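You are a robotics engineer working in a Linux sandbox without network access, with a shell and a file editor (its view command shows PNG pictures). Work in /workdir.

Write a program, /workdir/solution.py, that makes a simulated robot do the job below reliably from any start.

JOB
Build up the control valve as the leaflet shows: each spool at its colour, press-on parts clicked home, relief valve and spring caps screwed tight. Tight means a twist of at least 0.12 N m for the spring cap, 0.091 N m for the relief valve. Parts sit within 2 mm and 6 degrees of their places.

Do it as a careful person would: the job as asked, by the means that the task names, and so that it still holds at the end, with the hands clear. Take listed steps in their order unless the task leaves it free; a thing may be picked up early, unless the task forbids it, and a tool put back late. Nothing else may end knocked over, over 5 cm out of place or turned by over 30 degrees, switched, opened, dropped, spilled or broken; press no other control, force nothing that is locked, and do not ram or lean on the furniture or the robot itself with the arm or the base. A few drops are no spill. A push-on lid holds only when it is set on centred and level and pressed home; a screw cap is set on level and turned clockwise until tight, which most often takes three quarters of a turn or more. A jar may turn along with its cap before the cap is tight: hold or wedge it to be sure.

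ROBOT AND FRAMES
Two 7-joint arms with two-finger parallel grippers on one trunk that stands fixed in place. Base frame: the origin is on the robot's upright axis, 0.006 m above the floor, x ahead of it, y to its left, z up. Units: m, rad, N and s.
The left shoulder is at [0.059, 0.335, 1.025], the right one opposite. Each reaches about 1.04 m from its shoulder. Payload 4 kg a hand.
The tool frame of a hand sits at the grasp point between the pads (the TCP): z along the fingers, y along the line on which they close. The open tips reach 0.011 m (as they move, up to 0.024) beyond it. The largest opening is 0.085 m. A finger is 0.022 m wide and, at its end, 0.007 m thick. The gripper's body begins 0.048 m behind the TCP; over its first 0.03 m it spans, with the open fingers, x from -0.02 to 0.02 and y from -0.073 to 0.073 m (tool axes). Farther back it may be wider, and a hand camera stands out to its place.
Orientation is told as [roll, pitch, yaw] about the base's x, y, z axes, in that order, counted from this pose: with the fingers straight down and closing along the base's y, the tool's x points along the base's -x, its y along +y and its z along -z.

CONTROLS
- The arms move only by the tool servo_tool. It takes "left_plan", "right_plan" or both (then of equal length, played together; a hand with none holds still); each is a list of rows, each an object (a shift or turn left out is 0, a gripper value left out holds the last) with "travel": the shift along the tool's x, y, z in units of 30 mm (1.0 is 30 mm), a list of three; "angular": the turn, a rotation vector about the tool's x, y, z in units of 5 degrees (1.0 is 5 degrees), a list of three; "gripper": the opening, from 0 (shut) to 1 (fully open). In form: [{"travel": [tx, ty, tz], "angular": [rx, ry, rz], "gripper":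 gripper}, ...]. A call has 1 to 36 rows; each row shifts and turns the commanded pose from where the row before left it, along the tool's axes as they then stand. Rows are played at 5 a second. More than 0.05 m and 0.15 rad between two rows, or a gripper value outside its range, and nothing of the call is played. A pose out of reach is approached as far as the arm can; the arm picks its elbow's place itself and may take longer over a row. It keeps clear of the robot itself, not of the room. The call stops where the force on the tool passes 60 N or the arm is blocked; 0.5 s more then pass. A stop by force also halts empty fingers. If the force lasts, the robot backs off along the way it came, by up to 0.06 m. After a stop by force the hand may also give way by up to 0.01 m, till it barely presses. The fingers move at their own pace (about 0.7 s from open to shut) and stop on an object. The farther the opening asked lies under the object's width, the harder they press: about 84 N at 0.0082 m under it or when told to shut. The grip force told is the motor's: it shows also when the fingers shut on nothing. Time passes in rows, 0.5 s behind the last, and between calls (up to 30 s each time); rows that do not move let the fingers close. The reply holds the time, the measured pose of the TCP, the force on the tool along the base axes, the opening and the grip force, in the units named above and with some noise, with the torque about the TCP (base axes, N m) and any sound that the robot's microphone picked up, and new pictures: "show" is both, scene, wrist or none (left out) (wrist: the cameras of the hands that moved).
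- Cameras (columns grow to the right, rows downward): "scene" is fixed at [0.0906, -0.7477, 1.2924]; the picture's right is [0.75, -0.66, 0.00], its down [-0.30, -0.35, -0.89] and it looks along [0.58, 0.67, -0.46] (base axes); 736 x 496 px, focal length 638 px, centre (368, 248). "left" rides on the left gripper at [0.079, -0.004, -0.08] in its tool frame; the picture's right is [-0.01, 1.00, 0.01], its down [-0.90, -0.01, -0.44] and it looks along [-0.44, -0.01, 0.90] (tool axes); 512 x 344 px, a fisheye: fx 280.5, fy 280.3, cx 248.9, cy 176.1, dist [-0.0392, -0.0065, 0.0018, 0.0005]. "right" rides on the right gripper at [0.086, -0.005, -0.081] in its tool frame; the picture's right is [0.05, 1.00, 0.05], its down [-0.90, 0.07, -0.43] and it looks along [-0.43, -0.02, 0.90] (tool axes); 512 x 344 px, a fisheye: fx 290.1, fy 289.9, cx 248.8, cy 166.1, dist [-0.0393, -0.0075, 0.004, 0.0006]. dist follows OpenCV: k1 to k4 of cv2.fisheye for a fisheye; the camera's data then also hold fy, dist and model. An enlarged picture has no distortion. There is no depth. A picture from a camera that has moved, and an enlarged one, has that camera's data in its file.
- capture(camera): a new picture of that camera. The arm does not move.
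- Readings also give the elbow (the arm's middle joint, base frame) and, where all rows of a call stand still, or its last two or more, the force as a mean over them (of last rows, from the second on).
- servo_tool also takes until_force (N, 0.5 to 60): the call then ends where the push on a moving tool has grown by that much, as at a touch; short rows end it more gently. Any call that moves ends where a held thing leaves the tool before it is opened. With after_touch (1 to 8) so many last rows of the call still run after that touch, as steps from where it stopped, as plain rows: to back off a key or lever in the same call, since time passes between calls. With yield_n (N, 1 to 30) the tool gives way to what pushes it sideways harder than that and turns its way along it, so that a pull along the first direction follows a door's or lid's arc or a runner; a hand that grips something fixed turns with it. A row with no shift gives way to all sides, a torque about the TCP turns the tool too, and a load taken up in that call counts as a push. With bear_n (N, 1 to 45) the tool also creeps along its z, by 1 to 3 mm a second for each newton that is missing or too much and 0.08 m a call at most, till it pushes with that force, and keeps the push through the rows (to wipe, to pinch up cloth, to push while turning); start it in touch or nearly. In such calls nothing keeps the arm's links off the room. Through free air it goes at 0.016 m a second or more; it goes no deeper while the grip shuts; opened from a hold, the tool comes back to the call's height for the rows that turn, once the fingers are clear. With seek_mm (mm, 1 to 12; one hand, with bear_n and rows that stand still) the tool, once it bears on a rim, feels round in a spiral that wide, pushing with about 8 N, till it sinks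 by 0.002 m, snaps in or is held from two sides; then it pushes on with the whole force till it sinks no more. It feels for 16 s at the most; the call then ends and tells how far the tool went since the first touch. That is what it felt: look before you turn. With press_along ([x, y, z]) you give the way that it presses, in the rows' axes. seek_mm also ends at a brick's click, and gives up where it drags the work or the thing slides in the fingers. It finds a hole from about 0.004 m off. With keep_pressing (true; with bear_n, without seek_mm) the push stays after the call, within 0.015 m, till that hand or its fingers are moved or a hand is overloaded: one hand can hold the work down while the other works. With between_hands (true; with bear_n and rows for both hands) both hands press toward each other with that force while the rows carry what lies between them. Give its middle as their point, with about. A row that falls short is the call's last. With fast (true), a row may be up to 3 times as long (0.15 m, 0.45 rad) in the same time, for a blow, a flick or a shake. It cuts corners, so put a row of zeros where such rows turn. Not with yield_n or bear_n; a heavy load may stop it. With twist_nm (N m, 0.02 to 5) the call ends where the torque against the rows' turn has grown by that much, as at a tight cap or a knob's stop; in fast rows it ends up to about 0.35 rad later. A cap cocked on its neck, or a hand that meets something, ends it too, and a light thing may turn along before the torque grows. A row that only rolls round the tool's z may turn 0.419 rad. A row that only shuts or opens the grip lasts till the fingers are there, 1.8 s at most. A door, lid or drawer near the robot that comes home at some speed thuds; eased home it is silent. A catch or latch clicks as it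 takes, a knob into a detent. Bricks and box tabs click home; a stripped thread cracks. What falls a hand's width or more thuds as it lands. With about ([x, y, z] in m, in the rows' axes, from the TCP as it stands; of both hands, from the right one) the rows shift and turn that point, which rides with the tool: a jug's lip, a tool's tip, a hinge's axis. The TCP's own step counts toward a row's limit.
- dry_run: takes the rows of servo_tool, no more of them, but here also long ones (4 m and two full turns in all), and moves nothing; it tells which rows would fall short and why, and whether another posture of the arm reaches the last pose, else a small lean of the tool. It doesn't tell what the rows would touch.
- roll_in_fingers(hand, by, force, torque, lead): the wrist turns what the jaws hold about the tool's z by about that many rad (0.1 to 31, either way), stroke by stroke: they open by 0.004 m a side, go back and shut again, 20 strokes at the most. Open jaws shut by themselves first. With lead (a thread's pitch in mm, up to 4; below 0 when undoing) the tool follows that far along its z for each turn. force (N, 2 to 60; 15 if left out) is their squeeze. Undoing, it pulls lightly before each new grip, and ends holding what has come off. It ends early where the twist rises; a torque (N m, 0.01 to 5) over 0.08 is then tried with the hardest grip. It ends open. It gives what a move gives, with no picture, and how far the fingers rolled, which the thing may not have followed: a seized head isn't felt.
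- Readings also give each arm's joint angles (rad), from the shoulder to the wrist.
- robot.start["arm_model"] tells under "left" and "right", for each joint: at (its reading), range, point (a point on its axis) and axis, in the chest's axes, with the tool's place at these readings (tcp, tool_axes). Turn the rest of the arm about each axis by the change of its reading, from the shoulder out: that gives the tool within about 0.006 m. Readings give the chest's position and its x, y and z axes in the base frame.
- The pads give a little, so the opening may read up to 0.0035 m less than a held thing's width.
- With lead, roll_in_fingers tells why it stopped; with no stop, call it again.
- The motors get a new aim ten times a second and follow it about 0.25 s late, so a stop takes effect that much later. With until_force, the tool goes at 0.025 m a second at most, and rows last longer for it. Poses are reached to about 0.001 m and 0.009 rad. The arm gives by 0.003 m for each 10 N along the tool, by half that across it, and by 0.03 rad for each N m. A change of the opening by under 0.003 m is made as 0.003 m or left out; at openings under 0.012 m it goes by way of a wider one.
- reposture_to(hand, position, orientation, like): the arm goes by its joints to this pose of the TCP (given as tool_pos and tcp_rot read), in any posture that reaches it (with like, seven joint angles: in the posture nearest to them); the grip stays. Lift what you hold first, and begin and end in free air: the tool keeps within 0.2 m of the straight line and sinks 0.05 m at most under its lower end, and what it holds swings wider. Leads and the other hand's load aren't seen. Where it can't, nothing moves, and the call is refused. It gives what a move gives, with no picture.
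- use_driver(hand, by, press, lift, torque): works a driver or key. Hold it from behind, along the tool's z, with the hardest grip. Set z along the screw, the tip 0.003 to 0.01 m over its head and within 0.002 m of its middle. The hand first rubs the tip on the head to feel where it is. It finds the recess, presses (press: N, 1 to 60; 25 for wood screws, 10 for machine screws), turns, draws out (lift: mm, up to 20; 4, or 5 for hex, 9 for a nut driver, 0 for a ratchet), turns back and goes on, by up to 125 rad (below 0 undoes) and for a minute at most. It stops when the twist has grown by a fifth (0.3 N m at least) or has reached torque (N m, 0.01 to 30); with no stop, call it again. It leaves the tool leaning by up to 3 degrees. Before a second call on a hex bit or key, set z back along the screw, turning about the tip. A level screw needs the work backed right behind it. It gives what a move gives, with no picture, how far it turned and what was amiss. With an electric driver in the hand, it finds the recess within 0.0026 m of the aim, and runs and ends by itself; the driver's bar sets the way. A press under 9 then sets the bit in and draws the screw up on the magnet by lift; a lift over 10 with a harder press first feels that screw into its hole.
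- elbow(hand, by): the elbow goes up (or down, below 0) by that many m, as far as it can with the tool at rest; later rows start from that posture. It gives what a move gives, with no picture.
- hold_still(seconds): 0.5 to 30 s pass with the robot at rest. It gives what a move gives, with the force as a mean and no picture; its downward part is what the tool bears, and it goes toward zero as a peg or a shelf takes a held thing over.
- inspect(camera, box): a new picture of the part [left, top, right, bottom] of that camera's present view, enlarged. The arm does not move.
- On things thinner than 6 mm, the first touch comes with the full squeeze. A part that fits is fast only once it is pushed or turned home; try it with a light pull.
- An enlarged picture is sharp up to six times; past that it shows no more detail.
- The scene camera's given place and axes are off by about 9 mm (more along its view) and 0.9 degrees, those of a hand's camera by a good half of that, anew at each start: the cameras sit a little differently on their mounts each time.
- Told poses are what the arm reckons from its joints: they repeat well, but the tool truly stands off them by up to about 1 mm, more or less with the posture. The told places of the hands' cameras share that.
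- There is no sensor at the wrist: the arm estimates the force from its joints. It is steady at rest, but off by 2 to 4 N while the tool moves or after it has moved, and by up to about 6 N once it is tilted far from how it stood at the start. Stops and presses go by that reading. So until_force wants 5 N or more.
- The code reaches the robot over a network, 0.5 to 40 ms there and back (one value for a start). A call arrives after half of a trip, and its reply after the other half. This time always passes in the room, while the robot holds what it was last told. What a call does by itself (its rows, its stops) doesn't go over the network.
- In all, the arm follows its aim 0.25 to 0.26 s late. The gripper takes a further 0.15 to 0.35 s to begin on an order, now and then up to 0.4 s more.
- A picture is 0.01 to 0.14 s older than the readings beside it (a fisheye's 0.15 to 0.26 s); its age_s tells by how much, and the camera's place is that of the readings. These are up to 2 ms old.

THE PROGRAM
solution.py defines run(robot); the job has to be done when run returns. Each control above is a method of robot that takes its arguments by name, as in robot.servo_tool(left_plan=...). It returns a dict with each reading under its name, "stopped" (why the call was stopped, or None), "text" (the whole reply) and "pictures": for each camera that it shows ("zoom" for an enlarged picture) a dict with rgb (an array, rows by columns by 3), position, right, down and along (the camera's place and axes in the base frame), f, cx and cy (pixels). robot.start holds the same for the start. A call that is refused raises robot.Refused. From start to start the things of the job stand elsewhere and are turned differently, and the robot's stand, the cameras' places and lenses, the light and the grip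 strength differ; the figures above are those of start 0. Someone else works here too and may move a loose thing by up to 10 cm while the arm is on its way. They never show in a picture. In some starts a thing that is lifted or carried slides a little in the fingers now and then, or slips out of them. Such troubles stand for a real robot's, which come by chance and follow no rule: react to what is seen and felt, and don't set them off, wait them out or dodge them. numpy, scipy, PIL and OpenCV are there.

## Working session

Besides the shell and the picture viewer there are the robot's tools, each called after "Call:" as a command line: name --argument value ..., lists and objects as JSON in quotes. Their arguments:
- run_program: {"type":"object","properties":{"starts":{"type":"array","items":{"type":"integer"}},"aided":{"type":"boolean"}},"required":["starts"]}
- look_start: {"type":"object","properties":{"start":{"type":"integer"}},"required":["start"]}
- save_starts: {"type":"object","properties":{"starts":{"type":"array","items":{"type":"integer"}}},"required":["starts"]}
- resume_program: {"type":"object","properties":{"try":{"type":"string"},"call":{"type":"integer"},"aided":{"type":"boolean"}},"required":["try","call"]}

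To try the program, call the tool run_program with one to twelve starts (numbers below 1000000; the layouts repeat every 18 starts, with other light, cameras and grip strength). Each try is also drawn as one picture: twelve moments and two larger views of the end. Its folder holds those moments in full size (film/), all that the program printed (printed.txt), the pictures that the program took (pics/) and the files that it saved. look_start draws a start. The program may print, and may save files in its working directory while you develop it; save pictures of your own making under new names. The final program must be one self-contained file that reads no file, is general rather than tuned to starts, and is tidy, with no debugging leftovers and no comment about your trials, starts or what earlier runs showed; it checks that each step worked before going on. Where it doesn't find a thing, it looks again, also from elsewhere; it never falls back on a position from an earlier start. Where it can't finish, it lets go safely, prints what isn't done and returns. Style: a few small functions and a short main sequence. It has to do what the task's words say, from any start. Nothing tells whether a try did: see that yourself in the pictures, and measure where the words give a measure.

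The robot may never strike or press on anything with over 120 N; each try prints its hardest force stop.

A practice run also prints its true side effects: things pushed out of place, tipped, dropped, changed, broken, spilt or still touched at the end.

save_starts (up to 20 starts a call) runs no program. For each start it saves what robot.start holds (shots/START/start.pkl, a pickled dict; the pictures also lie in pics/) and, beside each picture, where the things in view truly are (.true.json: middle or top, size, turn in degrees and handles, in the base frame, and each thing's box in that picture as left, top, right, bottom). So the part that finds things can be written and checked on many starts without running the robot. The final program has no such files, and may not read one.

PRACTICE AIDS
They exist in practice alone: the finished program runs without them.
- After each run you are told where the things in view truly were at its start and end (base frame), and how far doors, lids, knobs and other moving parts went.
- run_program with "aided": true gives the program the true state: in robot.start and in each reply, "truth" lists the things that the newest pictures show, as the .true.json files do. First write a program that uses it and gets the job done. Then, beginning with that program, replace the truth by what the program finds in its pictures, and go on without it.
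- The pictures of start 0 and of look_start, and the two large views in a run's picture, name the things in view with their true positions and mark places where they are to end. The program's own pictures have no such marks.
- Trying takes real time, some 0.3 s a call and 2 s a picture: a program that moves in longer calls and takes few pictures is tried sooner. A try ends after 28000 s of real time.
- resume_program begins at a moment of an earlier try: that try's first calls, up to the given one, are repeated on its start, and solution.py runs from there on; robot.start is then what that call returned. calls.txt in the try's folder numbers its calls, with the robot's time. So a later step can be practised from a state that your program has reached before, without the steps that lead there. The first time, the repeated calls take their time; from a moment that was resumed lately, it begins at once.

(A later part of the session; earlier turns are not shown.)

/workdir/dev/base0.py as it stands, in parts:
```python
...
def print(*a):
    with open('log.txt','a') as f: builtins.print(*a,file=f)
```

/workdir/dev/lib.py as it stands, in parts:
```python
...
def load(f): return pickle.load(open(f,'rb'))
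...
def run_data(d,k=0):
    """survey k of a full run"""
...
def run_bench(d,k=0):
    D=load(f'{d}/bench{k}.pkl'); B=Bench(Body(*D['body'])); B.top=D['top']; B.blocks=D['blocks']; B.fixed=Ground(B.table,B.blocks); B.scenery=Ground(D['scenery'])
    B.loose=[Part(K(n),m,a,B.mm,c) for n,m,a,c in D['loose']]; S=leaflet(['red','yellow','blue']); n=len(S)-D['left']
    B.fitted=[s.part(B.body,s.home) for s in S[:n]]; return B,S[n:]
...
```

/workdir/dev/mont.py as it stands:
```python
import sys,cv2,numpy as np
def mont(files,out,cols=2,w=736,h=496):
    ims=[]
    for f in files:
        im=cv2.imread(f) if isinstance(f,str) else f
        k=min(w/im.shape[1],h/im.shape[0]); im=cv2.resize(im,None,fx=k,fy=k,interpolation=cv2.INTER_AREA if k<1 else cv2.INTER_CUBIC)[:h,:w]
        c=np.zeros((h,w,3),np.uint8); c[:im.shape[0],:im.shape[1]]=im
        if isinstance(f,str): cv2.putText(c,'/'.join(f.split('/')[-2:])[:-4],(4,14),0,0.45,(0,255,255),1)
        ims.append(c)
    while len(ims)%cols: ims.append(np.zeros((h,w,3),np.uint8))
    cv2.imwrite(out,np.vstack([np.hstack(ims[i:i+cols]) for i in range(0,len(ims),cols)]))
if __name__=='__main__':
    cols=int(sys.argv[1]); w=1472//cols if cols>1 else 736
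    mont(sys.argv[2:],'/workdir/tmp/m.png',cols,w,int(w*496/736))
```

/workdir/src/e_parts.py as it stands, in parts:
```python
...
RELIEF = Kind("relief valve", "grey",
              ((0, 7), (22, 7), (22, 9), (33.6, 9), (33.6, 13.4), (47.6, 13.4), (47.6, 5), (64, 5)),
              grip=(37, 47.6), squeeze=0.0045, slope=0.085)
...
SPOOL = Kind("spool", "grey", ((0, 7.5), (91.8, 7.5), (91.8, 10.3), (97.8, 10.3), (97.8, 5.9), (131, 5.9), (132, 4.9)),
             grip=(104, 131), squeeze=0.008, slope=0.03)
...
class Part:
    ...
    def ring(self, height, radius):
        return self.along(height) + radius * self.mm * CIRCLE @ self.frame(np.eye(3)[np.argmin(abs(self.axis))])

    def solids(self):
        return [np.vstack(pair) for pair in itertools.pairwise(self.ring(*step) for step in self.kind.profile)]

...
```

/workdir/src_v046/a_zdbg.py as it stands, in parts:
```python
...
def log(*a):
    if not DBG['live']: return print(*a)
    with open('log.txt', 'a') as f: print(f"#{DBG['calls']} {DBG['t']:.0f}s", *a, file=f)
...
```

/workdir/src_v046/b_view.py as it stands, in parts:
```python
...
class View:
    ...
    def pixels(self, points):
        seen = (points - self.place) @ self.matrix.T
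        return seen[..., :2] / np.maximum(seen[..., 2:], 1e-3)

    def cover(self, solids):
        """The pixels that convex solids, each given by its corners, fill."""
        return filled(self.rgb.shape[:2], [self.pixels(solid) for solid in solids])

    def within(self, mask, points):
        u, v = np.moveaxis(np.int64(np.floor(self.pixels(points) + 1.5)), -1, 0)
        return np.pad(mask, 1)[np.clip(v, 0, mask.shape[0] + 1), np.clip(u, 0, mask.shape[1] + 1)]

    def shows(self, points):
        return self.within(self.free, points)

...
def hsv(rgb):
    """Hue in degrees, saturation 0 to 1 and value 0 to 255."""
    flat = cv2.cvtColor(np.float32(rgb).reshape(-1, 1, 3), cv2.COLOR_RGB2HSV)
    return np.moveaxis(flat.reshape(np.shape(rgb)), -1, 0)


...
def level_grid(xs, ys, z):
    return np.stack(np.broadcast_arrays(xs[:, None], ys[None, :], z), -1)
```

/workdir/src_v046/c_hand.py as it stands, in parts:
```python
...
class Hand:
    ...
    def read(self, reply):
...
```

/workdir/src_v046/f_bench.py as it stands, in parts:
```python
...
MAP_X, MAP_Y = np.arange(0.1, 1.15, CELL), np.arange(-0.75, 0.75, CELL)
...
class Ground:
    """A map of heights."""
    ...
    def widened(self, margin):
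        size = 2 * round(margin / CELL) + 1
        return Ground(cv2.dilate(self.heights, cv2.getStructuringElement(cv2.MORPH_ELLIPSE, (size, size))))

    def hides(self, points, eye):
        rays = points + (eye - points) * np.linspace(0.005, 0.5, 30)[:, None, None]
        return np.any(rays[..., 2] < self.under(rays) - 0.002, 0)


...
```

Call:
run_program --starts '[1074,1037,1109,1080,1057,1075,1107,1098,1029,1097,1086,1064]' --aided true

```text
start 1074: the program ran to its end; ended at 227 s after 91 calls; force stops 0; side effects: none; picture: runs/057_start1074/film.png
truly, at the start (base frame, m): red-collared spool middle [0.673, 0.343, 0.802], turned -54.0 degrees; centring spring middle [0.608, -0.212, 0.747], turned -101.0 degrees; yellow-collared spool middle [0.676, 0.295, 0.802], turned 87.0 degrees; centring spring middle [0.558, -0.34, 0.747], turned 80.0 degrees; blue-collared spool middle [0.679, 0.247, 0.802], turned 112.0 degrees; centring spring middle [0.579, -0.417, 0.747], turned -22.0 degrees; port plug middle [0.508, 0.065, 0.746], turned -37.0 degrees; port plug middle [0.631, -0.254, 0.746], turned 115.0 degrees; relief valve middle [0.682, 0.199, 0.806], turned -7.0 degrees; tamper cap middle [0.426, 0.232, 0.744], turned 13.0 degrees; spool seal middle [0.669, -0.437, 0.74], turned 71.0 degrees; spool seal middle [0.508, -0.011, 0.74], turned 90.0 degrees; spool seal middle [0.504, 0.199, 0.74], turned -51.0 degrees; spring retainer middle [0.705, -0.282, 0.74], turned 146.0 degrees; spring retainer middle [0.567, 0.149, 0.74], turned 75.0 degrees; spring retainer middle [0.579, -0.374, 0.74], turned 29.0 degrees
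truly, at the end (base frame, m): red-collared spool middle [0.673, 0.343, 0.802], turned -54.0 degrees; centring spring middle [0.608, -0.212, 0.747], turned -101.0 degrees; yellow-collared spool middle [0.676, 0.295, 0.802], turned 87.0 degrees; centring spring middle [0.558, -0.34, 0.747], turned 80.0 degrees; blue-collared spool middle [0.679, 0.247, 0.802], turned 112.0 degrees; centring spring middle [0.579, -0.417, 0.747], turned -22.0 degrees; port plug middle [0.508, 0.065, 0.746], turned -37.0 degrees; port plug middle [0.631, -0.254, 0.746], turned 115.0 degrees; relief valve middle [0.682, 0.199, 0.806], turned -7.0 degrees; tamper cap middle [0.426, 0.232, 0.744], turned 13.0 degrees; spool seal middle [0.669, -0.437, 0.74], turned 71.0 degrees; spool seal middle [0.508, -0.011, 0.74], turned 90.0 degrees; spool seal middle [0.504, 0.199, 0.74], turned -51.0 degrees; spring retainer middle [0.705, -0.282, 0.74], turned 146.0 degrees; spring retainer middle [0.567, 0.149, 0.74], turned 75.0 degrees; spring retainer middle [0.579, -0.374, 0.74], turned 29.0 degrees

start 1037: the program ran to its end; ended at 238 s after 92 calls; force stops 0; side effects: none; picture: runs/057_start1037/film.png
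truly, at the start (base frame, m): blue-collared spool middle [0.57, 0.28, 0.808], turned 55.0 degrees; centring spring middle [0.661, 0.36, 0.747], turned 167.0 degrees; yellow-collared spool middle [0.574, 0.333, 0.808], turned 103.0 degrees; centring spring middle [0.572, -0.259, 0.747], turned 89.0 degrees; red-collared spool middle [0.565, 0.227, 0.808], turned 164.0 degrees; centring spring middle [0.677, -0.167, 0.747], turned -162.0 degrees; port plug middle [0.558, -0.445, 0.746], turned -163.0 degrees; port plug middle [0.679, 0.039, 0.746], turned -41.0 degrees; relief valve middle [0.56, 0.174, 0.812], turned -76.0 degrees; tamper cap middle [0.712, -0.149, 0.744], turned 47.0 degrees; spool seal middle [0.436, 0.109, 0.739], turned -83.0 degrees; spool seal middle [0.572, -0.296, 0.739], turned 46.0 degrees; spool seal middle [0.414, 0.234, 0.739], turned 156.0 degrees; spring retainer middle [0.505, -0.034, 0.74], turned -120.0 degrees; spring retainer middle [0.57, -0.397, 0.74], turned 88.0 degrees; spring retainer middle [0.703, -0.038, 0.74], turned -140.0 degrees
truly, at the end (base frame, m): blue-collared spool middle [0.57, 0.28, 0.808], turned 55.0 degrees; centring spring middle [0.661, 0.36, 0.747], turned 167.0 degrees; yellow-collared spool middle [0.574, 0.333, 0.808], turned 103.0 degrees; centring spring middle [0.572, -0.259, 0.747], turned 89.0 degrees; red-collared spool middle [0.565, 0.227, 0.808], turned 164.0 degrees; centring spring middle [0.677, -0.167, 0.747], turned -162.0 degrees; port plug middle [0.558, -0.445, 0.746], turned -163.0 degrees; port plug middle [0.679, 0.039, 0.746], turned -41.0 degrees; relief valve middle [0.56, 0.174, 0.812], turned -76.0 degrees; tamper cap middle [0.712, -0.149, 0.744], turned 47.0 degrees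; spool seal middle [0.436, 0.109, 0.739], turned -83.0 degrees; spool seal middle [0.572, -0.296, 0.739], turned 46.0 degrees; spool seal middle [0.414, 0.234, 0.739], turned 156.0 degrees; spring retainer middle [0.505, -0.034, 0.74], turned -120.0 degrees; spring retainer middle [0.57, -0.397, 0.74], turned 88.0 degrees; spring retainer middle [0.703, -0.038, 0.74], turned -140.0 degrees

start 1109: the program ran to its end; ended at 224 s after 92 calls; force stops 0; side effects: none; picture: runs/057_start1109/film.png
truly, at the start (base frame, m): blue-collared spool middle [0.57, 0.28, 0.808], turned 55.0 degrees; centring spring middle [0.661, 0.36, 0.747], turned 167.0 degrees; yellow-collared spool middle [0.574, 0.333, 0.808], turned 103.0 degrees; centring spring middle [0.572, -0.259, 0.747], turned 89.0 degrees; red-collared spool middle [0.565, 0.227, 0.808], turned 164.0 degrees; centring spring middle [0.677, -0.167, 0.747], turned -162.0 degrees; port plug middle [0.558, -0.445, 0.746], turned -163.0 degrees; port plug middle [0.679, 0.039, 0.746], turned -41.0 degrees; relief valve middle [0.56, 0.174, 0.812], turned -76.0 degrees; tamper cap middle [0.712, -0.149, 0.744], turned 47.0 degrees; spool seal middle [0.436, 0.109, 0.739], turned -83.0 degrees; spool seal middle [0.572, -0.296, 0.739], turned 46.0 degrees; spool seal middle [0.414, 0.234, 0.739], turned 156.0 degrees; spring retainer middle [0.505, -0.034, 0.74], turned -120.0 degrees; spring retainer middle [0.57, -0.397, 0.74], turned 88.0 degrees; spring retainer middle [0.703, -0.038, 0.74], turned -140.0 degrees
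truly, at the end (base frame, m): blue-collared spool middle [0.57, 0.28, 0.808], turned 55.0 degrees; centring spring middle [0.661, 0.36, 0.747], turned 167.0 degrees; yellow-collared spool middle [0.574, 0.333, 0.808], turned 103.0 degrees; centring spring middle [0.572, -0.259, 0.747], turned 89.0 degrees; red-collared spool middle [0.565, 0.227, 0.808], turned 164.0 degrees; centring spring middle [0.677, -0.167, 0.747], turned -162.0 degrees; port plug middle [0.558, -0.445, 0.746], turned -163.0 degrees; port plug middle [0.679, 0.039, 0.746], turned -41.0 degrees; relief valve middle [0.56, 0.174, 0.812], turned -76.0 degrees; tamper cap middle [0.712, -0.149, 0.744], turned 47.0 degrees; spool seal middle [0.436, 0.109, 0.739], turned -83.0 degrees; spool seal middle [0.572, -0.296, 0.739], turned 46.0 degrees; spool seal middle [0.414, 0.234, 0.739], turned 156.0 degrees; spring retainer middle [0.505, -0.034, 0.74], turned -120.0 degrees; spring retainer middle [0.57, -0.397, 0.74], turned 88.0 degrees; spring retainer middle [0.703, -0.038, 0.74], turned -140.0 degrees

start 1080: the program ran to its end; ended at 227 s after 93 calls; force stops 0; side effects: none; picture: runs/057_start1080/film.png
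truly, at the start (base frame, m): red-collared spool middle [0.706, 0.294, 0.799], turned -15.0 degrees; centring spring middle [0.739, 0.437, 0.746], turned -70.0 degrees; yellow-collared spool middle [0.713, 0.248, 0.799], turned 125.0 degrees; centring spring middle [0.493, -0.138, 0.746], turned -48.0 degrees; blue-collared spool middle [0.699, 0.339, 0.799], turned -85.0 degrees; centring spring middle [0.465, 0.14, 0.746], turned -126.0 degrees; port plug middle [0.641, 0.121, 0.745], turned 74.0 degrees; port plug middle [0.592, -0.326, 0.745], turned -153.0 degrees; relief valve middle [0.72, 0.202, 0.803], turned 56.0 degrees; tamper cap middle [0.496, -0.232, 0.744], turned 143.0 degrees; spool seal middle [0.579, -0.419, 0.739], turned 175.0 degrees; spool seal middle [0.58, 0.002, 0.739], turned 6.0 degrees; spool seal middle [0.537, 0.305, 0.739], turned -39.0 degrees; spring retainer middle [0.715, -0.088, 0.74], turned 31.0 degrees; spring retainer middle [0.551, 0.088, 0.74], turned -62.0 degrees; spring retainer middle [0.491, 0.001, 0.74], turned 93.0 degrees
truly, at the end (base frame, m): red-collared spool middle [0.706, 0.294, 0.799], turned -15.0 degrees; centring spring middle [0.739, 0.437, 0.746], turned -70.0 degrees; yellow-collared spool middle [0.713, 0.248, 0.799], turned 125.0 degrees; centring spring middle [0.493, -0.138, 0.746], turned -48.0 degrees; blue-collared spool middle [0.699, 0.339, 0.799], turned -85.0 degrees; centring spring middle [0.465, 0.14, 0.746], turned -126.0 degrees; port plug middle [0.641, 0.121, 0.745], turned 74.0 degrees; port plug middle [0.592, -0.326, 0.745], turned -153.0 degrees; relief valve middle [0.72, 0.202, 0.803], turned 56.0 degrees; tamper cap middle [0.496, -0.232, 0.744], turned 143.0 degrees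; spool seal middle [0.579, -0.419, 0.739], turned 175.0 degrees; spool seal middle [0.58, 0.002, 0.739], turned 6.0 degrees; spool seal middle [0.537, 0.305, 0.739], turned -39.0 degrees; spring retainer middle [0.715, -0.088, 0.74], turned 31.0 degrees; spring retainer middle [0.551, 0.088, 0.74], turned -62.0 degrees; spring retainer middle [0.491, 0.001, 0.74], turned 93.0 degrees

start 1057: the program ran to its end; ended at 220 s after 90 calls; force stops 0; side effects: none; picture: runs/057_start1057/film.png
truly, at the start (base frame, m): blue-collared spool middle [0.472, 0.23, 0.813], turned 50.0 degrees; centring spring middle [0.39, 0.253, 0.754], turned -99.0 degrees; yellow-collared spool middle [0.476, 0.281, 0.813], turned -172.0 degrees; centring spring middle [0.467, -0.317, 0.754], turned -65.0 degrees; red-collared spool middle [0.481, 0.333, 0.813], turned -105.0 degrees; centring spring middle [0.517, -0.284, 0.754], turned 114.0 degrees; port plug middle [0.475, -0.25, 0.752], turned 86.0 degrees; port plug middle [0.369, -0.072, 0.752], turned -87.0 degrees; relief valve middle [0.467, 0.178, 0.817], turned -7.0 degrees; tamper cap middle [0.422, 0.085, 0.751], turned -78.0 degrees; spool seal middle [0.709, 0.358, 0.745], turned 83.0 degrees; spool seal middle [0.407, -0.139, 0.745], turned 103.0 degrees; spool seal middle [0.408, -0.435, 0.745], turned -11.0 degrees; spring retainer middle [0.671, -0.222, 0.747], turned -144.0 degrees; spring retainer middle [0.407, 0.042, 0.747], turned 87.0 degrees; spring retainer middle [0.53, -0.539, 0.747], turned 84.0 degrees
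truly, at the end (base frame, m): blue-collared spool middle [0.472, 0.23, 0.813], turned 50.0 degrees; centring spring middle [0.39, 0.253, 0.754], turned -99.0 degrees; yellow-collared spool middle [0.476, 0.281, 0.813], turned -172.0 degrees; centring spring middle [0.467, -0.317, 0.754], turned -65.0 degrees; red-collared spool middle [0.481, 0.333, 0.813], turned -105.0 degrees; centring spring middle [0.517, -0.284, 0.754], turned 114.0 degrees; port plug middle [0.475, -0.25, 0.752], turned 86.0 degrees; port plug middle [0.369, -0.072, 0.752], turned -87.0 degrees; relief valve middle [0.467, 0.178, 0.817], turned -7.0 degrees; tamper cap middle [0.422, 0.085, 0.751], turned -78.0 degrees; spool seal middle [0.709, 0.358, 0.745], turned 83.0 degrees; spool seal middle [0.407, -0.139, 0.745], turned 103.0 degrees; spool seal middle [0.408, -0.435, 0.745], turned -11.0 degrees; spring retainer middle [0.671, -0.222, 0.747], turned -144.0 degrees; spring retainer middle [0.407, 0.042, 0.747], turned 87.0 degrees; spring retainer middle [0.53, -0.539, 0.747], turned 84.0 degrees

start 1075: the program ran to its end; ended at 221 s after 93 calls; force stops 0; side effects: none; picture: runs/057_start1075/film.png
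truly, at the start (base frame, m): blue-collared spool middle [0.472, 0.23, 0.813], turned 50.0 degrees; centring spring middle [0.39, 0.253, 0.754], turned -99.0 degrees; yellow-collared spool middle [0.476, 0.281, 0.813], turned -172.0 degrees; centring spring middle [0.467, -0.317, 0.754], turned -65.0 degrees; red-collared spool middle [0.481, 0.333, 0.813], turned -105.0 degrees; centring spring middle [0.517, -0.284, 0.754], turned 114.0 degrees; port plug middle [0.475, -0.25, 0.752], turned 86.0 degrees; port plug middle [0.369, -0.072, 0.752], turned -87.0 degrees; relief valve middle [0.467, 0.178, 0.817], turned -7.0 degrees; tamper cap middle [0.422, 0.085, 0.751], turned -78.0 degrees; spool seal middle [0.709, 0.358, 0.745], turned 83.0 degrees; spool seal middle [0.407, -0.139, 0.745], turned 103.0 degrees; spool seal middle [0.408, -0.435, 0.745], turned -11.0 degrees; spring retainer middle [0.671, -0.222, 0.747], turned -144.0 degrees; spring retainer middle [0.407, 0.042, 0.747], turned 87.0 degrees; spring retainer middle [0.53, -0.539, 0.747], turned 84.0 degrees
truly, at the end (base frame, m): blue-collared spool middle [0.472, 0.23, 0.813], turned 50.0 degrees; centring spring middle [0.39, 0.253, 0.754], turned -99.0 degrees; yellow-collared spool middle [0.476, 0.281, 0.813], turned -172.0 degrees; centring spring middle [0.467, -0.317, 0.754], turned -65.0 degrees; red-collared spool middle [0.481, 0.333, 0.813], turned -105.0 degrees; centring spring middle [0.517, -0.284, 0.754], turned 114.0 degrees; port plug middle [0.475, -0.25, 0.752], turned 86.0 degrees; port plug middle [0.369, -0.072, 0.752], turned -87.0 degrees; relief valve middle [0.467, 0.178, 0.817], turned -7.0 degrees; tamper cap middle [0.422, 0.085, 0.751], turned -78.0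 degrees; spool seal middle [0.709, 0.358, 0.745], turned 83.0 degrees; spool seal middle [0.407, -0.139, 0.745], turned 103.0 degrees; spool seal middle [0.408, -0.435, 0.745], turned -11.0 degrees; spring retainer middle [0.671, -0.222, 0.747], turned -144.0 degrees; spring retainer middle [0.407, 0.042, 0.747], turned 87.0 degrees; spring retainer middle [0.53, -0.539, 0.747], turned 84.0 degrees

start 1107: the program ran to its end; ended at 206 s after 87 calls; force stops 0; side effects: none; picture: runs/057_start1107/film.png
truly, at the start (base frame, m): blue-collared spool middle [0.706, 0.202, 0.817], turned 79.0 degrees; centring spring middle [0.65, 0.369, 0.762], turned 19.0 degrees; yellow-collared spool middle [0.708, 0.154, 0.817], turned 47.0 degrees; centring spring middle [0.547, 0.252, 0.762], turned -120.0 degrees; red-collared spool middle [0.705, 0.251, 0.817], turned -24.0 degrees; centring spring middle [0.394, -0.162, 0.762], turned -22.0 degrees; port plug middle [0.62, -0.277, 0.76], turned 158.0 degrees; port plug middle [0.48, 0.213, 0.76], turned 5.0 degrees; relief valve middle [0.709, 0.106, 0.82], turned 85.0 degrees; tamper cap middle [0.477, 0.015, 0.759], turned 87.0 degrees; spool seal middle [0.465, -0.058, 0.754], turned 171.0 degrees; spool seal middle [0.583, -0.416, 0.754], turned 133.0 degrees; spool seal middle [0.451, 0.072, 0.754], turned -31.0 degrees; spring retainer middle [0.448, 0.175, 0.755], turned -160.0 degrees; spring retainer middle [0.538, 0.108, 0.755], turned -124.0 degrees; spring retainer middle [0.539, -0.208, 0.755], turned -164.0 degrees
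truly, at the end (base frame, m): blue-collared spool middle [0.706, 0.202, 0.817], turned 79.0 degrees; centring spring middle [0.65, 0.369, 0.762], turned 19.0 degrees; yellow-collared spool middle [0.708, 0.154, 0.817], turned 47.0 degrees; centring spring middle [0.547, 0.252, 0.762], turned -120.0 degrees; red-collared spool middle [0.705, 0.251, 0.817], turned -24.0 degrees; centring spring middle [0.394, -0.162, 0.762], turned -22.0 degrees; port plug middle [0.62, -0.277, 0.76], turned 158.0 degrees; port plug middle [0.48, 0.213, 0.76], turned 5.0 degrees; relief valve middle [0.709, 0.106, 0.82], turned 85.0 degrees; tamper cap middle [0.477, 0.015, 0.759], turned 87.0 degrees; spool seal middle [0.465, -0.058, 0.754], turned 171.0 degrees; spool seal middle [0.583, -0.416, 0.754], turned 133.0 degrees; spool seal middle [0.451, 0.072, 0.754], turned -31.0 degrees; spring retainer middle [0.448, 0.175, 0.755], turned -160.0 degrees; spring retainer middle [0.538, 0.108, 0.755], turned -124.0 degrees; spring retainer middle [0.539, -0.208, 0.755], turned -164.0 degrees

start 1098: the program ran to its end; ended at 236 s after 92 calls; force stops 0; side effects: none; picture: runs/057_start1098/film.png
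truly, at the start (base frame, m): red-collared spool middle [0.706, 0.294, 0.799], turned -15.0 degrees; centring spring middle [0.739, 0.437, 0.746], turned -70.0 degrees; yellow-collared spool middle [0.713, 0.248, 0.799], turned 125.0 degrees; centring spring middle [0.493, -0.138, 0.746], turned -48.0 degrees; blue-collared spool middle [0.699, 0.339, 0.799], turned -85.0 degrees; centring spring middle [0.465, 0.14, 0.746], turned -126.0 degrees; port plug middle [0.641, 0.121, 0.745], turned 74.0 degrees; port plug middle [0.592, -0.326, 0.745], turned -153.0 degrees; relief valve middle [0.72, 0.202, 0.803], turned 56.0 degrees; tamper cap middle [0.496, -0.232, 0.744], turned 143.0 degrees; spool seal middle [0.579, -0.419, 0.739], turned 175.0 degrees; spool seal middle [0.58, 0.002, 0.739], turned 6.0 degrees; spool seal middle [0.537, 0.305, 0.739], turned -39.0 degrees; spring retainer middle [0.715, -0.088, 0.74], turned 31.0 degrees; spring retainer middle [0.551, 0.088, 0.74], turned -62.0 degrees; spring retainer middle [0.491, 0.001, 0.74], turned 93.0 degrees
truly, at the end (base frame, m): red-collared spool middle [0.706, 0.294, 0.799], turned -15.0 degrees; centring spring middle [0.739, 0.437, 0.746], turned -70.0 degrees; yellow-collared spool middle [0.713, 0.248, 0.799], turned 125.0 degrees; centring spring middle [0.493, -0.138, 0.746], turned -48.0 degrees; blue-collared spool middle [0.699, 0.339, 0.799], turned -85.0 degrees; centring spring middle [0.465, 0.14, 0.746], turned -126.0 degrees; port plug middle [0.641, 0.121, 0.745], turned 74.0 degrees; port plug middle [0.592, -0.326, 0.745], turned -153.0 degrees; relief valve middle [0.72, 0.202, 0.803], turned 56.0 degrees; tamper cap middle [0.496, -0.232, 0.744], turned 143.0 degrees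; spool seal middle [0.579, -0.419, 0.739], turned 175.0 degrees; spool seal middle [0.58, 0.002, 0.739], turned 6.0 degrees; spool seal middle [0.537, 0.305, 0.739], turned -39.0 degrees; spring retainer middle [0.715, -0.088, 0.74], turned 31.0 degrees; spring retainer middle [0.551, 0.088, 0.74], turned -62.0 degrees; spring retainer middle [0.491, 0.001, 0.74], turned 93.0 degrees

start 1029: the program ran to its end; ended at 228 s after 94 calls; force stops 0; side effects: none; picture: runs/057_start1029/film.png
truly, at the start (base frame, m): red-collared spool middle [0.733, 0.252, 0.821], turned 69.0 degrees; centring spring middle [0.637, 0.116, 0.763], turned 59.0 degrees; yellow-collared spool middle [0.758, 0.153, 0.821], turned -116.0 degrees; centring spring middle [0.536, -0.006, 0.763], turned 34.0 degrees; blue-collared spool middle [0.745, 0.202, 0.821], turned 150.0 degrees; centring spring middle [0.544, -0.418, 0.763], turned -175.0 degrees; port plug middle [0.543, -0.216, 0.761], turned -70.0 degrees; port plug middle [0.553, -0.081, 0.761], turned 37.0 degrees; relief valve middle [0.771, 0.104, 0.825], turned -35.0 degrees; tamper cap middle [0.558, -0.281, 0.76], turned 114.0 degrees; spool seal middle [0.726, -0.038, 0.755], turned -91.0 degrees; spool seal middle [0.75, -0.073, 0.755], turned 128.0 degrees; spool seal middle [0.567, 0.196, 0.755], turned 60.0 degrees; spring retainer middle [0.527, -0.158, 0.756], turned 130.0 degrees; spring retainer middle [0.502, 0.26, 0.756], turned 29.0 degrees; spring cap middle [0.737, -0.27, 0.781], turned -135.0 degrees
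truly, at the end (base frame, m): red-collared spool middle [0.733, 0.252, 0.821], turned 69.0 degrees; centring spring middle [0.637, 0.116, 0.763], turned 59.0 degrees; yellow-collared spool middle [0.758, 0.153, 0.821], turned -116.0 degrees; centring spring middle [0.536, -0.006, 0.763], turned 34.0 degrees; blue-collared spool middle [0.745, 0.202, 0.821], turned 150.0 degrees; centring spring middle [0.544, -0.418, 0.763], turned -175.0 degrees; port plug middle [0.543, -0.216, 0.761], turned -70.0 degrees; port plug middle [0.553, -0.081, 0.761], turned 37.0 degrees; relief valve middle [0.771, 0.104, 0.825], turned -35.0 degrees; tamper cap middle [0.558, -0.281, 0.76], turned 114.0 degrees; spool seal middle [0.726, -0.038, 0.755], turned -91.0 degrees; spool seal middle [0.75, -0.073, 0.755], turned 128.0 degrees; spool seal middle [0.567, 0.196, 0.755], turned 60.0 degrees; spring retainer middle [0.527, -0.158, 0.756], turned 130.0 degrees; spring retainer middle [0.502, 0.26, 0.756], turned 29.0 degrees; spring retainer middle [0.733, -0.204, 0.756], turned -62.0 degrees

start 1097: the program ran to its end; ended at 209 s after 86 calls; force stops 0; side effects: none; picture: runs/057_start1097/film.png
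truly, at the start (base frame, m): blue-collared spool middle [0.52, 0.264, 0.811], turned -179.0 degrees; centring spring middle [0.445, 0.095, 0.751], turned -16.0 degrees; yellow-collared spool middle [0.577, 0.174, 0.811], turned 64.0 degrees; centring spring middle [0.38, -0.266, 0.751], turned -158.0 degrees; red-collared spool middle [0.549, 0.219, 0.811], turned -106.0 degrees; centring spring middle [0.423, -0.181, 0.751], turned 94.0 degrees; port plug middle [0.53, 0.42, 0.75], turned 43.0 degrees; port plug middle [0.512, -0.368, 0.75], turned -174.0 degrees; relief valve middle [0.605, 0.13, 0.816], turned 36.0 degrees; tamper cap middle [0.372, 0.061, 0.748], turned -151.0 degrees; spool seal middle [0.454, 0.139, 0.743], turned -30.0 degrees; spool seal middle [0.523, -0.192, 0.743], turned -6.0 degrees; spool seal middle [0.423, -0.05, 0.743], turned -74.0 degrees; spring retainer middle [0.471, -0.458, 0.744], turned 149.0 degrees; spring retainer middle [0.753, -0.33, 0.744], turned -167.0 degrees; spring retainer middle [0.37, 0.187, 0.744], turned -136.0 degrees
truly, at the end (base frame, m): blue-collared spool middle [0.52, 0.264, 0.811], turned -179.0 degrees; centring spring middle [0.445, 0.095, 0.751], turned -16.0 degrees; yellow-collared spool middle [0.577, 0.174, 0.811], turned 64.0 degrees; centring spring middle [0.38, -0.266, 0.751], turned -158.0 degrees; red-collared spool middle [0.549, 0.219, 0.811], turned -106.0 degrees; centring spring middle [0.423, -0.181, 0.751], turned 94.0 degrees; port plug middle [0.53, 0.42, 0.75], turned 43.0 degrees; port plug middle [0.512, -0.368, 0.75], turned -174.0 degrees; relief valve middle [0.605, 0.13, 0.816], turned 36.0 degrees; tamper cap middle [0.372, 0.061, 0.748], turned -151.0 degrees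; spool seal middle [0.454, 0.139, 0.743], turned -30.0 degrees; spool seal middle [0.523, -0.192, 0.743], turned -6.0 degrees; spool seal middle [0.423, -0.05, 0.743], turned -74.0 degrees; spring retainer middle [0.471, -0.458, 0.744], turned 149.0 degrees; spring retainer middle [0.753, -0.33, 0.744], turned -167.0 degrees; spring retainer middle [0.37, 0.187, 0.744], turned -136.0 degrees

start 1086: the program ran to its end; ended at 224 s after 92 calls; force stops 0; side effects: none; picture: runs/057_start1086/film.png
truly, at the start (base frame, m): blue-collared spool middle [0.691, 0.28, 0.799], turned -56.0 degrees; centring spring middle [0.501, -0.313, 0.744], turned -130.0 degrees; yellow-collared spool middle [0.616, 0.22, 0.799], turned -127.0 degrees; centring spring middle [0.458, -0.314, 0.744], turned 36.0 degrees; red-collared spool middle [0.654, 0.25, 0.799], turned 158.0 degrees; centring spring middle [0.556, -0.013, 0.744], turned 29.0 degrees; port plug middle [0.603, -0.452, 0.743], turned -19.0 degrees; port plug middle [0.6, 0.351, 0.743], turned 142.0 degrees; relief valve middle [0.578, 0.19, 0.803], turned 58.0 degrees; tamper cap middle [0.673, 0.38, 0.741], turned 45.0 degrees; spool seal middle [0.503, -0.055, 0.737], turned -58.0 degrees; spool seal middle [0.559, -0.158, 0.737], turned 152.0 degrees; spool seal middle [0.5, 0.07, 0.737], turned -17.0 degrees; spring retainer middle [0.451, -0.03, 0.738], turned 3.0 degrees; spring retainer middle [0.536, 0.381, 0.738], turned -10.0 degrees; spring retainer middle [0.847, 0.116, 0.738], turned -68.0 degrees
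truly, at the end (base frame, m): blue-collared spool middle [0.691, 0.28, 0.799], turned -56.0 degrees; centring spring middle [0.501, -0.313, 0.744], turned -130.0 degrees; yellow-collared spool middle [0.616, 0.22, 0.799], turned -127.0 degrees; centring spring middle [0.458, -0.314, 0.744], turned 36.0 degrees; red-collared spool middle [0.654, 0.25, 0.799], turned 158.0 degrees; centring spring middle [0.556, -0.013, 0.744], turned 29.0 degrees; port plug middle [0.603, -0.452, 0.743], turned -19.0 degrees; port plug middle [0.6, 0.351, 0.743], turned 142.0 degrees; relief valve middle [0.578, 0.19, 0.803], turned 58.0 degrees; tamper cap middle [0.673, 0.38, 0.741], turned 45.0 degrees; spool seal middle [0.503, -0.055, 0.737], turned -58.0 degrees; spool seal middle [0.559, -0.158, 0.737], turned 152.0 degrees; spool seal middle [0.5, 0.07, 0.737], turned -17.0 degrees; spring retainer middle [0.451, -0.03, 0.738], turned 3.0 degrees; spring retainer middle [0.536, 0.381, 0.738], turned -10.0 degrees; spring retainer middle [0.847, 0.116, 0.738], turned -68.0 degrees

start 1064: the program ran to its end; ended at 225 s after 86 calls; force stops 0; side effects: none; picture: runs/057_start1064/film.png
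truly, at the start (base frame, m): red-collared spool middle [0.564, 0.322, 0.805], turned -1.0 degrees; centring spring middle [0.516, -0.042, 0.746], turned 1.0 degrees; yellow-collared spool middle [0.561, 0.374, 0.805], turned -146.0 degrees; centring spring middle [0.758, 0.287, 0.746], turned 173.0 degrees; blue-collared spool middle [0.558, 0.425, 0.805], turned -99.0 degrees; centring spring middle [0.537, -0.178, 0.746], turned 89.0 degrees; port plug middle [0.438, 0.188, 0.744], turned 3.0 degrees; port plug middle [0.57, -0.193, 0.744], turned -103.0 degrees; relief valve middle [0.567, 0.271, 0.809], turned -148.0 degrees; tamper cap middle [0.667, 0.304, 0.743], turned -178.0 degrees; spool seal middle [0.498, 0.038, 0.738], turned -76.0 degrees; spool seal middle [0.68, -0.079, 0.738], turned 61.0 degrees; spool seal middle [0.557, -0.1, 0.738], turned 126.0 degrees; spring retainer middle [0.755, -0.104, 0.739], turned 120.0 degrees; spring retainer middle [0.433, 0.377, 0.739], turned 153.0 degrees; spring retainer middle [0.483, 0.133, 0.739], turned -33.0 degrees
truly, at the end (base frame, m): red-collared spool middle [0.564, 0.322, 0.805], turned -1.0 degrees; centring spring middle [0.516, -0.042, 0.746], turned 1.0 degrees; yellow-collared spool middle [0.561, 0.374, 0.805], turned -146.0 degrees; centring spring middle [0.758, 0.287, 0.746], turned 173.0 degrees; blue-collared spool middle [0.558, 0.425, 0.805], turned -99.0 degrees; centring spring middle [0.537, -0.178, 0.746], turned 89.0 degrees; port plug middle [0.438, 0.188, 0.744], turned 3.0 degrees; port plug middle [0.57, -0.193, 0.744], turned -103.0 degrees; relief valve middle [0.567, 0.271, 0.809], turned -148.0 degrees; tamper cap middle [0.667, 0.304, 0.743], turned -178.0 degrees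; spool seal middle [0.498, 0.038, 0.738], turned -76.0 degrees; spool seal middle [0.68, -0.079, 0.738], turned 61.0 degrees; spool seal middle [0.557, -0.1, 0.738], turned 126.0 degrees; spring retainer middle [0.755, -0.104, 0.739], turned 120.0 degrees; spring retainer middle [0.433, 0.377, 0.739], turned 153.0 degrees; spring retainer middle [0.483, 0.133, 0.739], turned -33.0 degrees
```

```bash
cd /workdir && for d in runs/051_*; do echo "$d $(grep -E 'BENCH|TROUBLE' $d/log.txt | cut -c1-45 | tr '\n' ' ')"; done
```

```text
runs/051_* grep: runs/051_*/log.txt: No such file or directory
```

```bash
cd /workdir && cp tmp/final_v046.py solution.py; for d in runs/057_*; do echo "$d $(grep -E 'BENCH|TROUBLE' $d/log.txt | cut -c1-55 | tr '\n' ' ')"; done; ls dev; ls tmp/t*.py | tail -12 | tr '\n' ' '
```

```text
runs/057_start1029 #56 119s BENCH [2, 1, 1, 3, 3, 3, 3, 3] [('spring cap', 
runs/057_start1037 #54 128s BENCH [2, 1, 1, 3, 3, 3, 3, 3] [('spring cap', 
runs/057_start1057 #54 117s BENCH [2, 1, 1, 3, 3, 3, 3, 3] [('spring cap', 
runs/057_start1064 #54 129s BENCH [2, 1, 1, 3, 3, 3, 3, 3] [('spring cap', 
runs/057_start1074 #55 121s BENCH [2, 1, 1, 3, 3, 3, 3, 3] [('spring cap', 
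runs/057_start1075 #57 119s BENCH [2, 1, 1, 3, 3, 3, 3, 3] [('spring cap', 
runs/057_start1080 #55 116s BENCH [2, 1, 1, 3, 3, 3, 3, 3] [('spring cap', 
runs/057_start1086 #54 115s BENCH [2, 1, 1, 3, 3, 3, 3, 3] [('spring cap', 
runs/057_start1097 #54 116s BENCH [2, 1, 1, 3, 3, 3, 3, 3] [('spring cap', 
runs/057_start1098 #54 122s BENCH [2, 1, 1, 3, 3, 3, 3, 3] [('spring cap', 
runs/057_start1107 #55 118s BENCH [2, 1, 1, 3, 3, 3, 3, 3] [('spring cap', 
runs/057_start1109 #54 116s BENCH [2, 1, 1, 3, 3, 3, 3, 3] [('spring cap', 
base0.py
build.sh
crop.py
film.py
final.py
lib.py
log.sh
mont.py
pics.py
sub.py
sum.py
sum2.py
sum3.py
tmp/t61.py tmp/t62.py tmp/t63.py tmp/t64.py tmp/t65.py tmp/t66.py tmp/t67.py tmp/t68.py tmp/t69.py tmp/t7.py tmp/t8.py tmp/t9.py 
```

```bash
cd /workdir && cat > tmp/t70.py <<'E'
exec(open('/workdir/dev/lib.py').read())
import multiprocessing,collections
cv2.setNumThreads(1)
def runs():
    R={}
    for f in sorted(glob.glob('/workdir/runs/0[3-9]*/bench0.pkl')): R[f.split('_start')[1].split('/')[0]]=os.path.dirname(f)
    return list(R.values())
def one(d):
    try: views,body,parts,D=run_data(d); B,S=run_bench(d)
    except Exception as e: return None
    P=B.loose+[p for p in parts if all(np.linalg.norm(p.middle-q.middle)>0.015 for q in B.loose)]
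    g=Ground(B.scenery.heights,[s for p in P for s in p.solids()]); out=[]; rng=np.random.default_rng(0)
    free=level_grid(MAP_X,MAP_Y,B.table)[ndimage.binary_erosion(B.top,iterations=8)&(g.widened(0.008).heights<B.table+0.002)&(Ground(np.where(B.scenery.heights>B.fixed.heights+0.001,1,0)).widened(0.06).heights<0.5)]
    free=free[rng.permutation(len(free))[:12000]]
    for v in views:
        red, green, blue = cv2.split(np.log(cv2.GaussianBlur(np.float32(v.rgb), (0, 0), 1) + 8))
        hue, saturation, value = hsv(v.rgb)
        brown = v.free & (hue > 4) & (hue < 66) & (saturation > 0.2) & (saturation < 0.88) & (abs(value - 120) < 95)
        F=[(s - np.median(s[brown])) for s in (red - green, green - blue, green)]
        loc=cv2.medianBlur(np.ascontiguousarray(v.rgb[...,0]),121)
        F=np.dstack(F+[value,red-np.log(loc+8.),loc])
        for p in P:
            if p.kind in (SPOOL,RELIEF) or not v.shows(p.middle) or B.scenery.hides(p.ring(3,p.kind.radius),v.place).any(): continue
            m=ndimage.binary_erosion(v.cover(p.solids()),iterations=3)&v.free
            if m.sum()>20: out.append((p.kind.name,np.float32(F[m][::2])))
        w=free[v.within(v.free&~ndimage.binary_dilation(v.cover(B.blocks+[s for p in P for s in p.solids()]),iterations=12),free)]
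        if len(w): u=np.int64(v.pixels(w)+0.5).clip(0,np.array(v.rgb.shape[1::-1])-1); out.append(('wood',np.float32(F[u[:,1],u[:,0]])))
    return d.split('_start')[1],out
if __name__=='__main__':
    with multiprocessing.Pool(2) as P: R=dict(filter(None,P.map(one,runs())))
    pickle.dump(R,open('tmp/t70.pkl','wb')); print(len(R))
E
time python3 tmp/t70.py; cat > tmp/t71.py <<'E'
import pickle,numpy as np,sys
R=pickle.load(open('/workdir/tmp/t70.pkl','rb'))
def old(F):
    redder,yellower,lighter,value,spot,loc=F.T
    wood = (np.hypot(redder, yellower) < 0.16) & (lighter < 0.5)
    grey = ~wood & (redder + yellower < -0.2) & (redder > -0.45); glow = redder + lighter / 4
    return {"wood": wood, "seal": redder < -0.42, "tamper cap": ~wood & (glow > 0.26), "spring cap": grey,"retainer": ~wood & (glow < 0.34) & ((redder + yellower > -0.2) | (value > 250)),"port plug": grey & (lighter > 0),'spring':grey&(lighter<0.1)}
def new(F):
    redder,yellower,lighter,value,spot,loc=F.T
    glare=(value>240)&(redder+lighter>0.25)
    wood = (np.hypot(redder, yellower) < 0.16) & (lighter < 0.5)&~glare
    grey = ~wood & (redder + yellower < -0.2) & (redder > -0.45); glow = redder + lighter / 4
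    return {"wood": wood, "seal": redder < -0.42, "tamper cap": ~wood & ((glow > 0.26)|glare&(redder>-0.05)), "spring cap": grey,"retainer": ~wood & (glow < 0.34) & ((redder + yellower > -0.2) | (value > 250)),"port plug": grey & (lighter > 0),'spring':grey&(lighter<0.1)}
def report(fn):
    for k in ('wood','tamper cap','retainer','seal','port plug','spring','spring cap'):
        s={st:np.mean([fn(F)[k].mean() for n,F in o if n==k]) for st,o in R.items() if any(n==k for n,_ in o)}
        print(k,' '.join(f'{st}:{s[st]:.3f}' for st in sorted(s,key=s.get)[:7]),'median',np.median(list(s.values())).round(3))
    for k,t in (('retainer','tamper cap'),('tamper cap','retainer')):
        s={st:np.mean([fn(F)[t].mean() for n,F in o if n==k]) for st,o in R.items() if any(n==k for n,_ in o)}
        print(k,'as',t,' '.join(f'{st}:{s[st]:.2f}' for st in sorted(s,key=s.get)[::-1][:7]))
if __name__=='__main__':
    report(old); print(); report(new)
E
python3 tmp/t71.py
```

```text
53
wood 71:0.982 1097:0.982 107:0.983 100:0.984 118:0.986 115:0.987 87:0.991 median 0.997
tamper cap 142:0.146 116:0.705 101:0.890 1109:0.979 1037:0.982 56:0.983 105:0.987 median 1.0
retainer 75:0.781 85:0.802 1080:0.814 1074:0.829 111:0.884 1098:0.886 107:0.889 median 0.995
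seal 104:0.639 103:0.656 1029:0.656 122:0.662 107:0.665 72:0.668 75:0.670 median 0.713
port plug 123:0.815 108:0.854 1029:0.927 132:0.967 81:0.970 102:0.978 1109:0.979 median 1.0
spring 123:0.779 58:0.805 132:0.823 112:0.823 108:0.828 1064:0.831 109:0.834 median 0.896
spring cap 1029:0.755 123:0.795 132:0.879 111:0.906 1109:0.918 108:0.934 58:0.944 median 0.994
retainer as tamper cap 85:0.72 119:0.50 123:0.41 58:0.28 60:0.25 112:0.21 117:0.13
tamper cap as retainer 116:0.76 101:0.65 142:0.59 56:0.54 102:0.21 113:0.18 1080:0.17

wood 71:0.982 1097:0.982 107:0.983 100:0.984 118:0.986 115:0.987 87:0.991 median 0.997
tamper cap 101:0.890 142:0.976 1109:0.979 1037:0.982 56:0.983 105:0.987 119:0.988 median 1.0
retainer 75:0.781 85:0.802 1080:0.814 1074:0.831 111:0.884 1098:0.886 107:0.890 median 0.995
seal 104:0.639 103:0.656 1029:0.656 122:0.662 107:0.665 72:0.668 75:0.670 median 0.713
port plug 123:0.815 108:0.854 1029:0.927 132:0.967 81:0.970 102:0.978 1109:0.979 median 1.0
spring 123:0.779 58:0.805 132:0.823 112:0.823 108:0.828 1064:0.831 109:0.834 median 0.896
spring cap 1029:0.755 123:0.795 132:0.879 111:0.906 1109:0.918 108:0.934 58:0.944 median 0.994
retainer as tamper cap 85:0.83 119:0.54 123:0.46 60:0.41 109:0.33 58:0.29 117:0.25
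tamper cap as retainer 142:0.99 116:0.76 101:0.65 56:0.54 102:0.21 113:0.18 1080:0.17
real	0m12.558s
user	0m21.299s
sys	0m0.829s
```

```bash
cd /workdir && python3 - <<'E'
exec(open('/workdir/tmp/t71.py').read().replace("__main__","x"))
np.set_printoptions(precision=2,suppress=True,linewidth=200)
for k in ('tamper cap','retainer','wood'):
    rows=[]
    for st,o in R.items():
        for n,F in o:
            if n==k:
                m=(F[:,3]>235)&~old(F)['tamper cap']
                if m.mean()>(0.15 if k!='wood' else 0.002): rows.append([int(st),m.mean(),*np.median(F[m],0)])
    rows=np.array(rows); print(k,len(rows))
    if len(rows): print(rows[np.argsort(rows[:,2]*(1 if k=='tamper cap' else -1))][:9])
E
```

```text
tamper cap 3
[[142.     0.83   0.06   0.05   0.42 249.     0.4  163.5 ]
 [142.     0.84   0.1    0.15   0.23 255.     0.4  167.  ]
 [116.     0.59   0.16   0.11   0.14 255.     0.44 162.  ]]
retainer 171
[[ 104.      0.29    0.11    0.38    0.46  238.      0.52  138.  ]
 [1107.      0.82    0.08    0.35    0.64  242.      0.72  114.  ]
 [ 115.      0.89    0.08    0.64    0.56  251.      0.74  114.  ]
 [  54.      0.98    0.07    0.67    0.47  250.      0.56  138.  ]
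 [ 102.      0.82    0.07    0.51    0.57  250.      0.66  125.  ]
 [ 111.      0.4     0.07    0.41    0.7   245.      0.86   97.  ]
 [  81.      0.21    0.05    0.6     0.69  237.      0.73  108.  ]
 [1080.      0.64    0.05    0.64    0.41  238.      0.47  145.  ]
 [1074.      0.84    0.05    0.13    0.55  244.      0.63  126.  ]]
wood 14
[[ 119.      0.     -0.09   -0.3     1.02  239.      0.01  212.  ]
 [ 117.      0.06   -0.13   -0.21    0.96  243.      0.18  190.  ]
 [1107.      0.03   -0.13   -0.21    0.98  239.      0.02  221.  ]
 [ 111.      0.     -0.14   -0.2     0.89  236.      0.04  226.  ]
 [ 104.      0.     -0.16   -0.13    0.76  236.      0.57  128.  ]
 [ 107.      0.05   -0.16   -0.29    0.91  240.      0.56  131.5 ]
 [1057.      0.03   -0.18   -0.17    0.89  242.      0.02  237.  ]
 [ 106.      0.01   -0.19   -0.25    0.93  255.      0.48  154.5 ]
 [ 116.      0.     -0.2    -0.19    0.72  236.      0.44  149.  ]]
```

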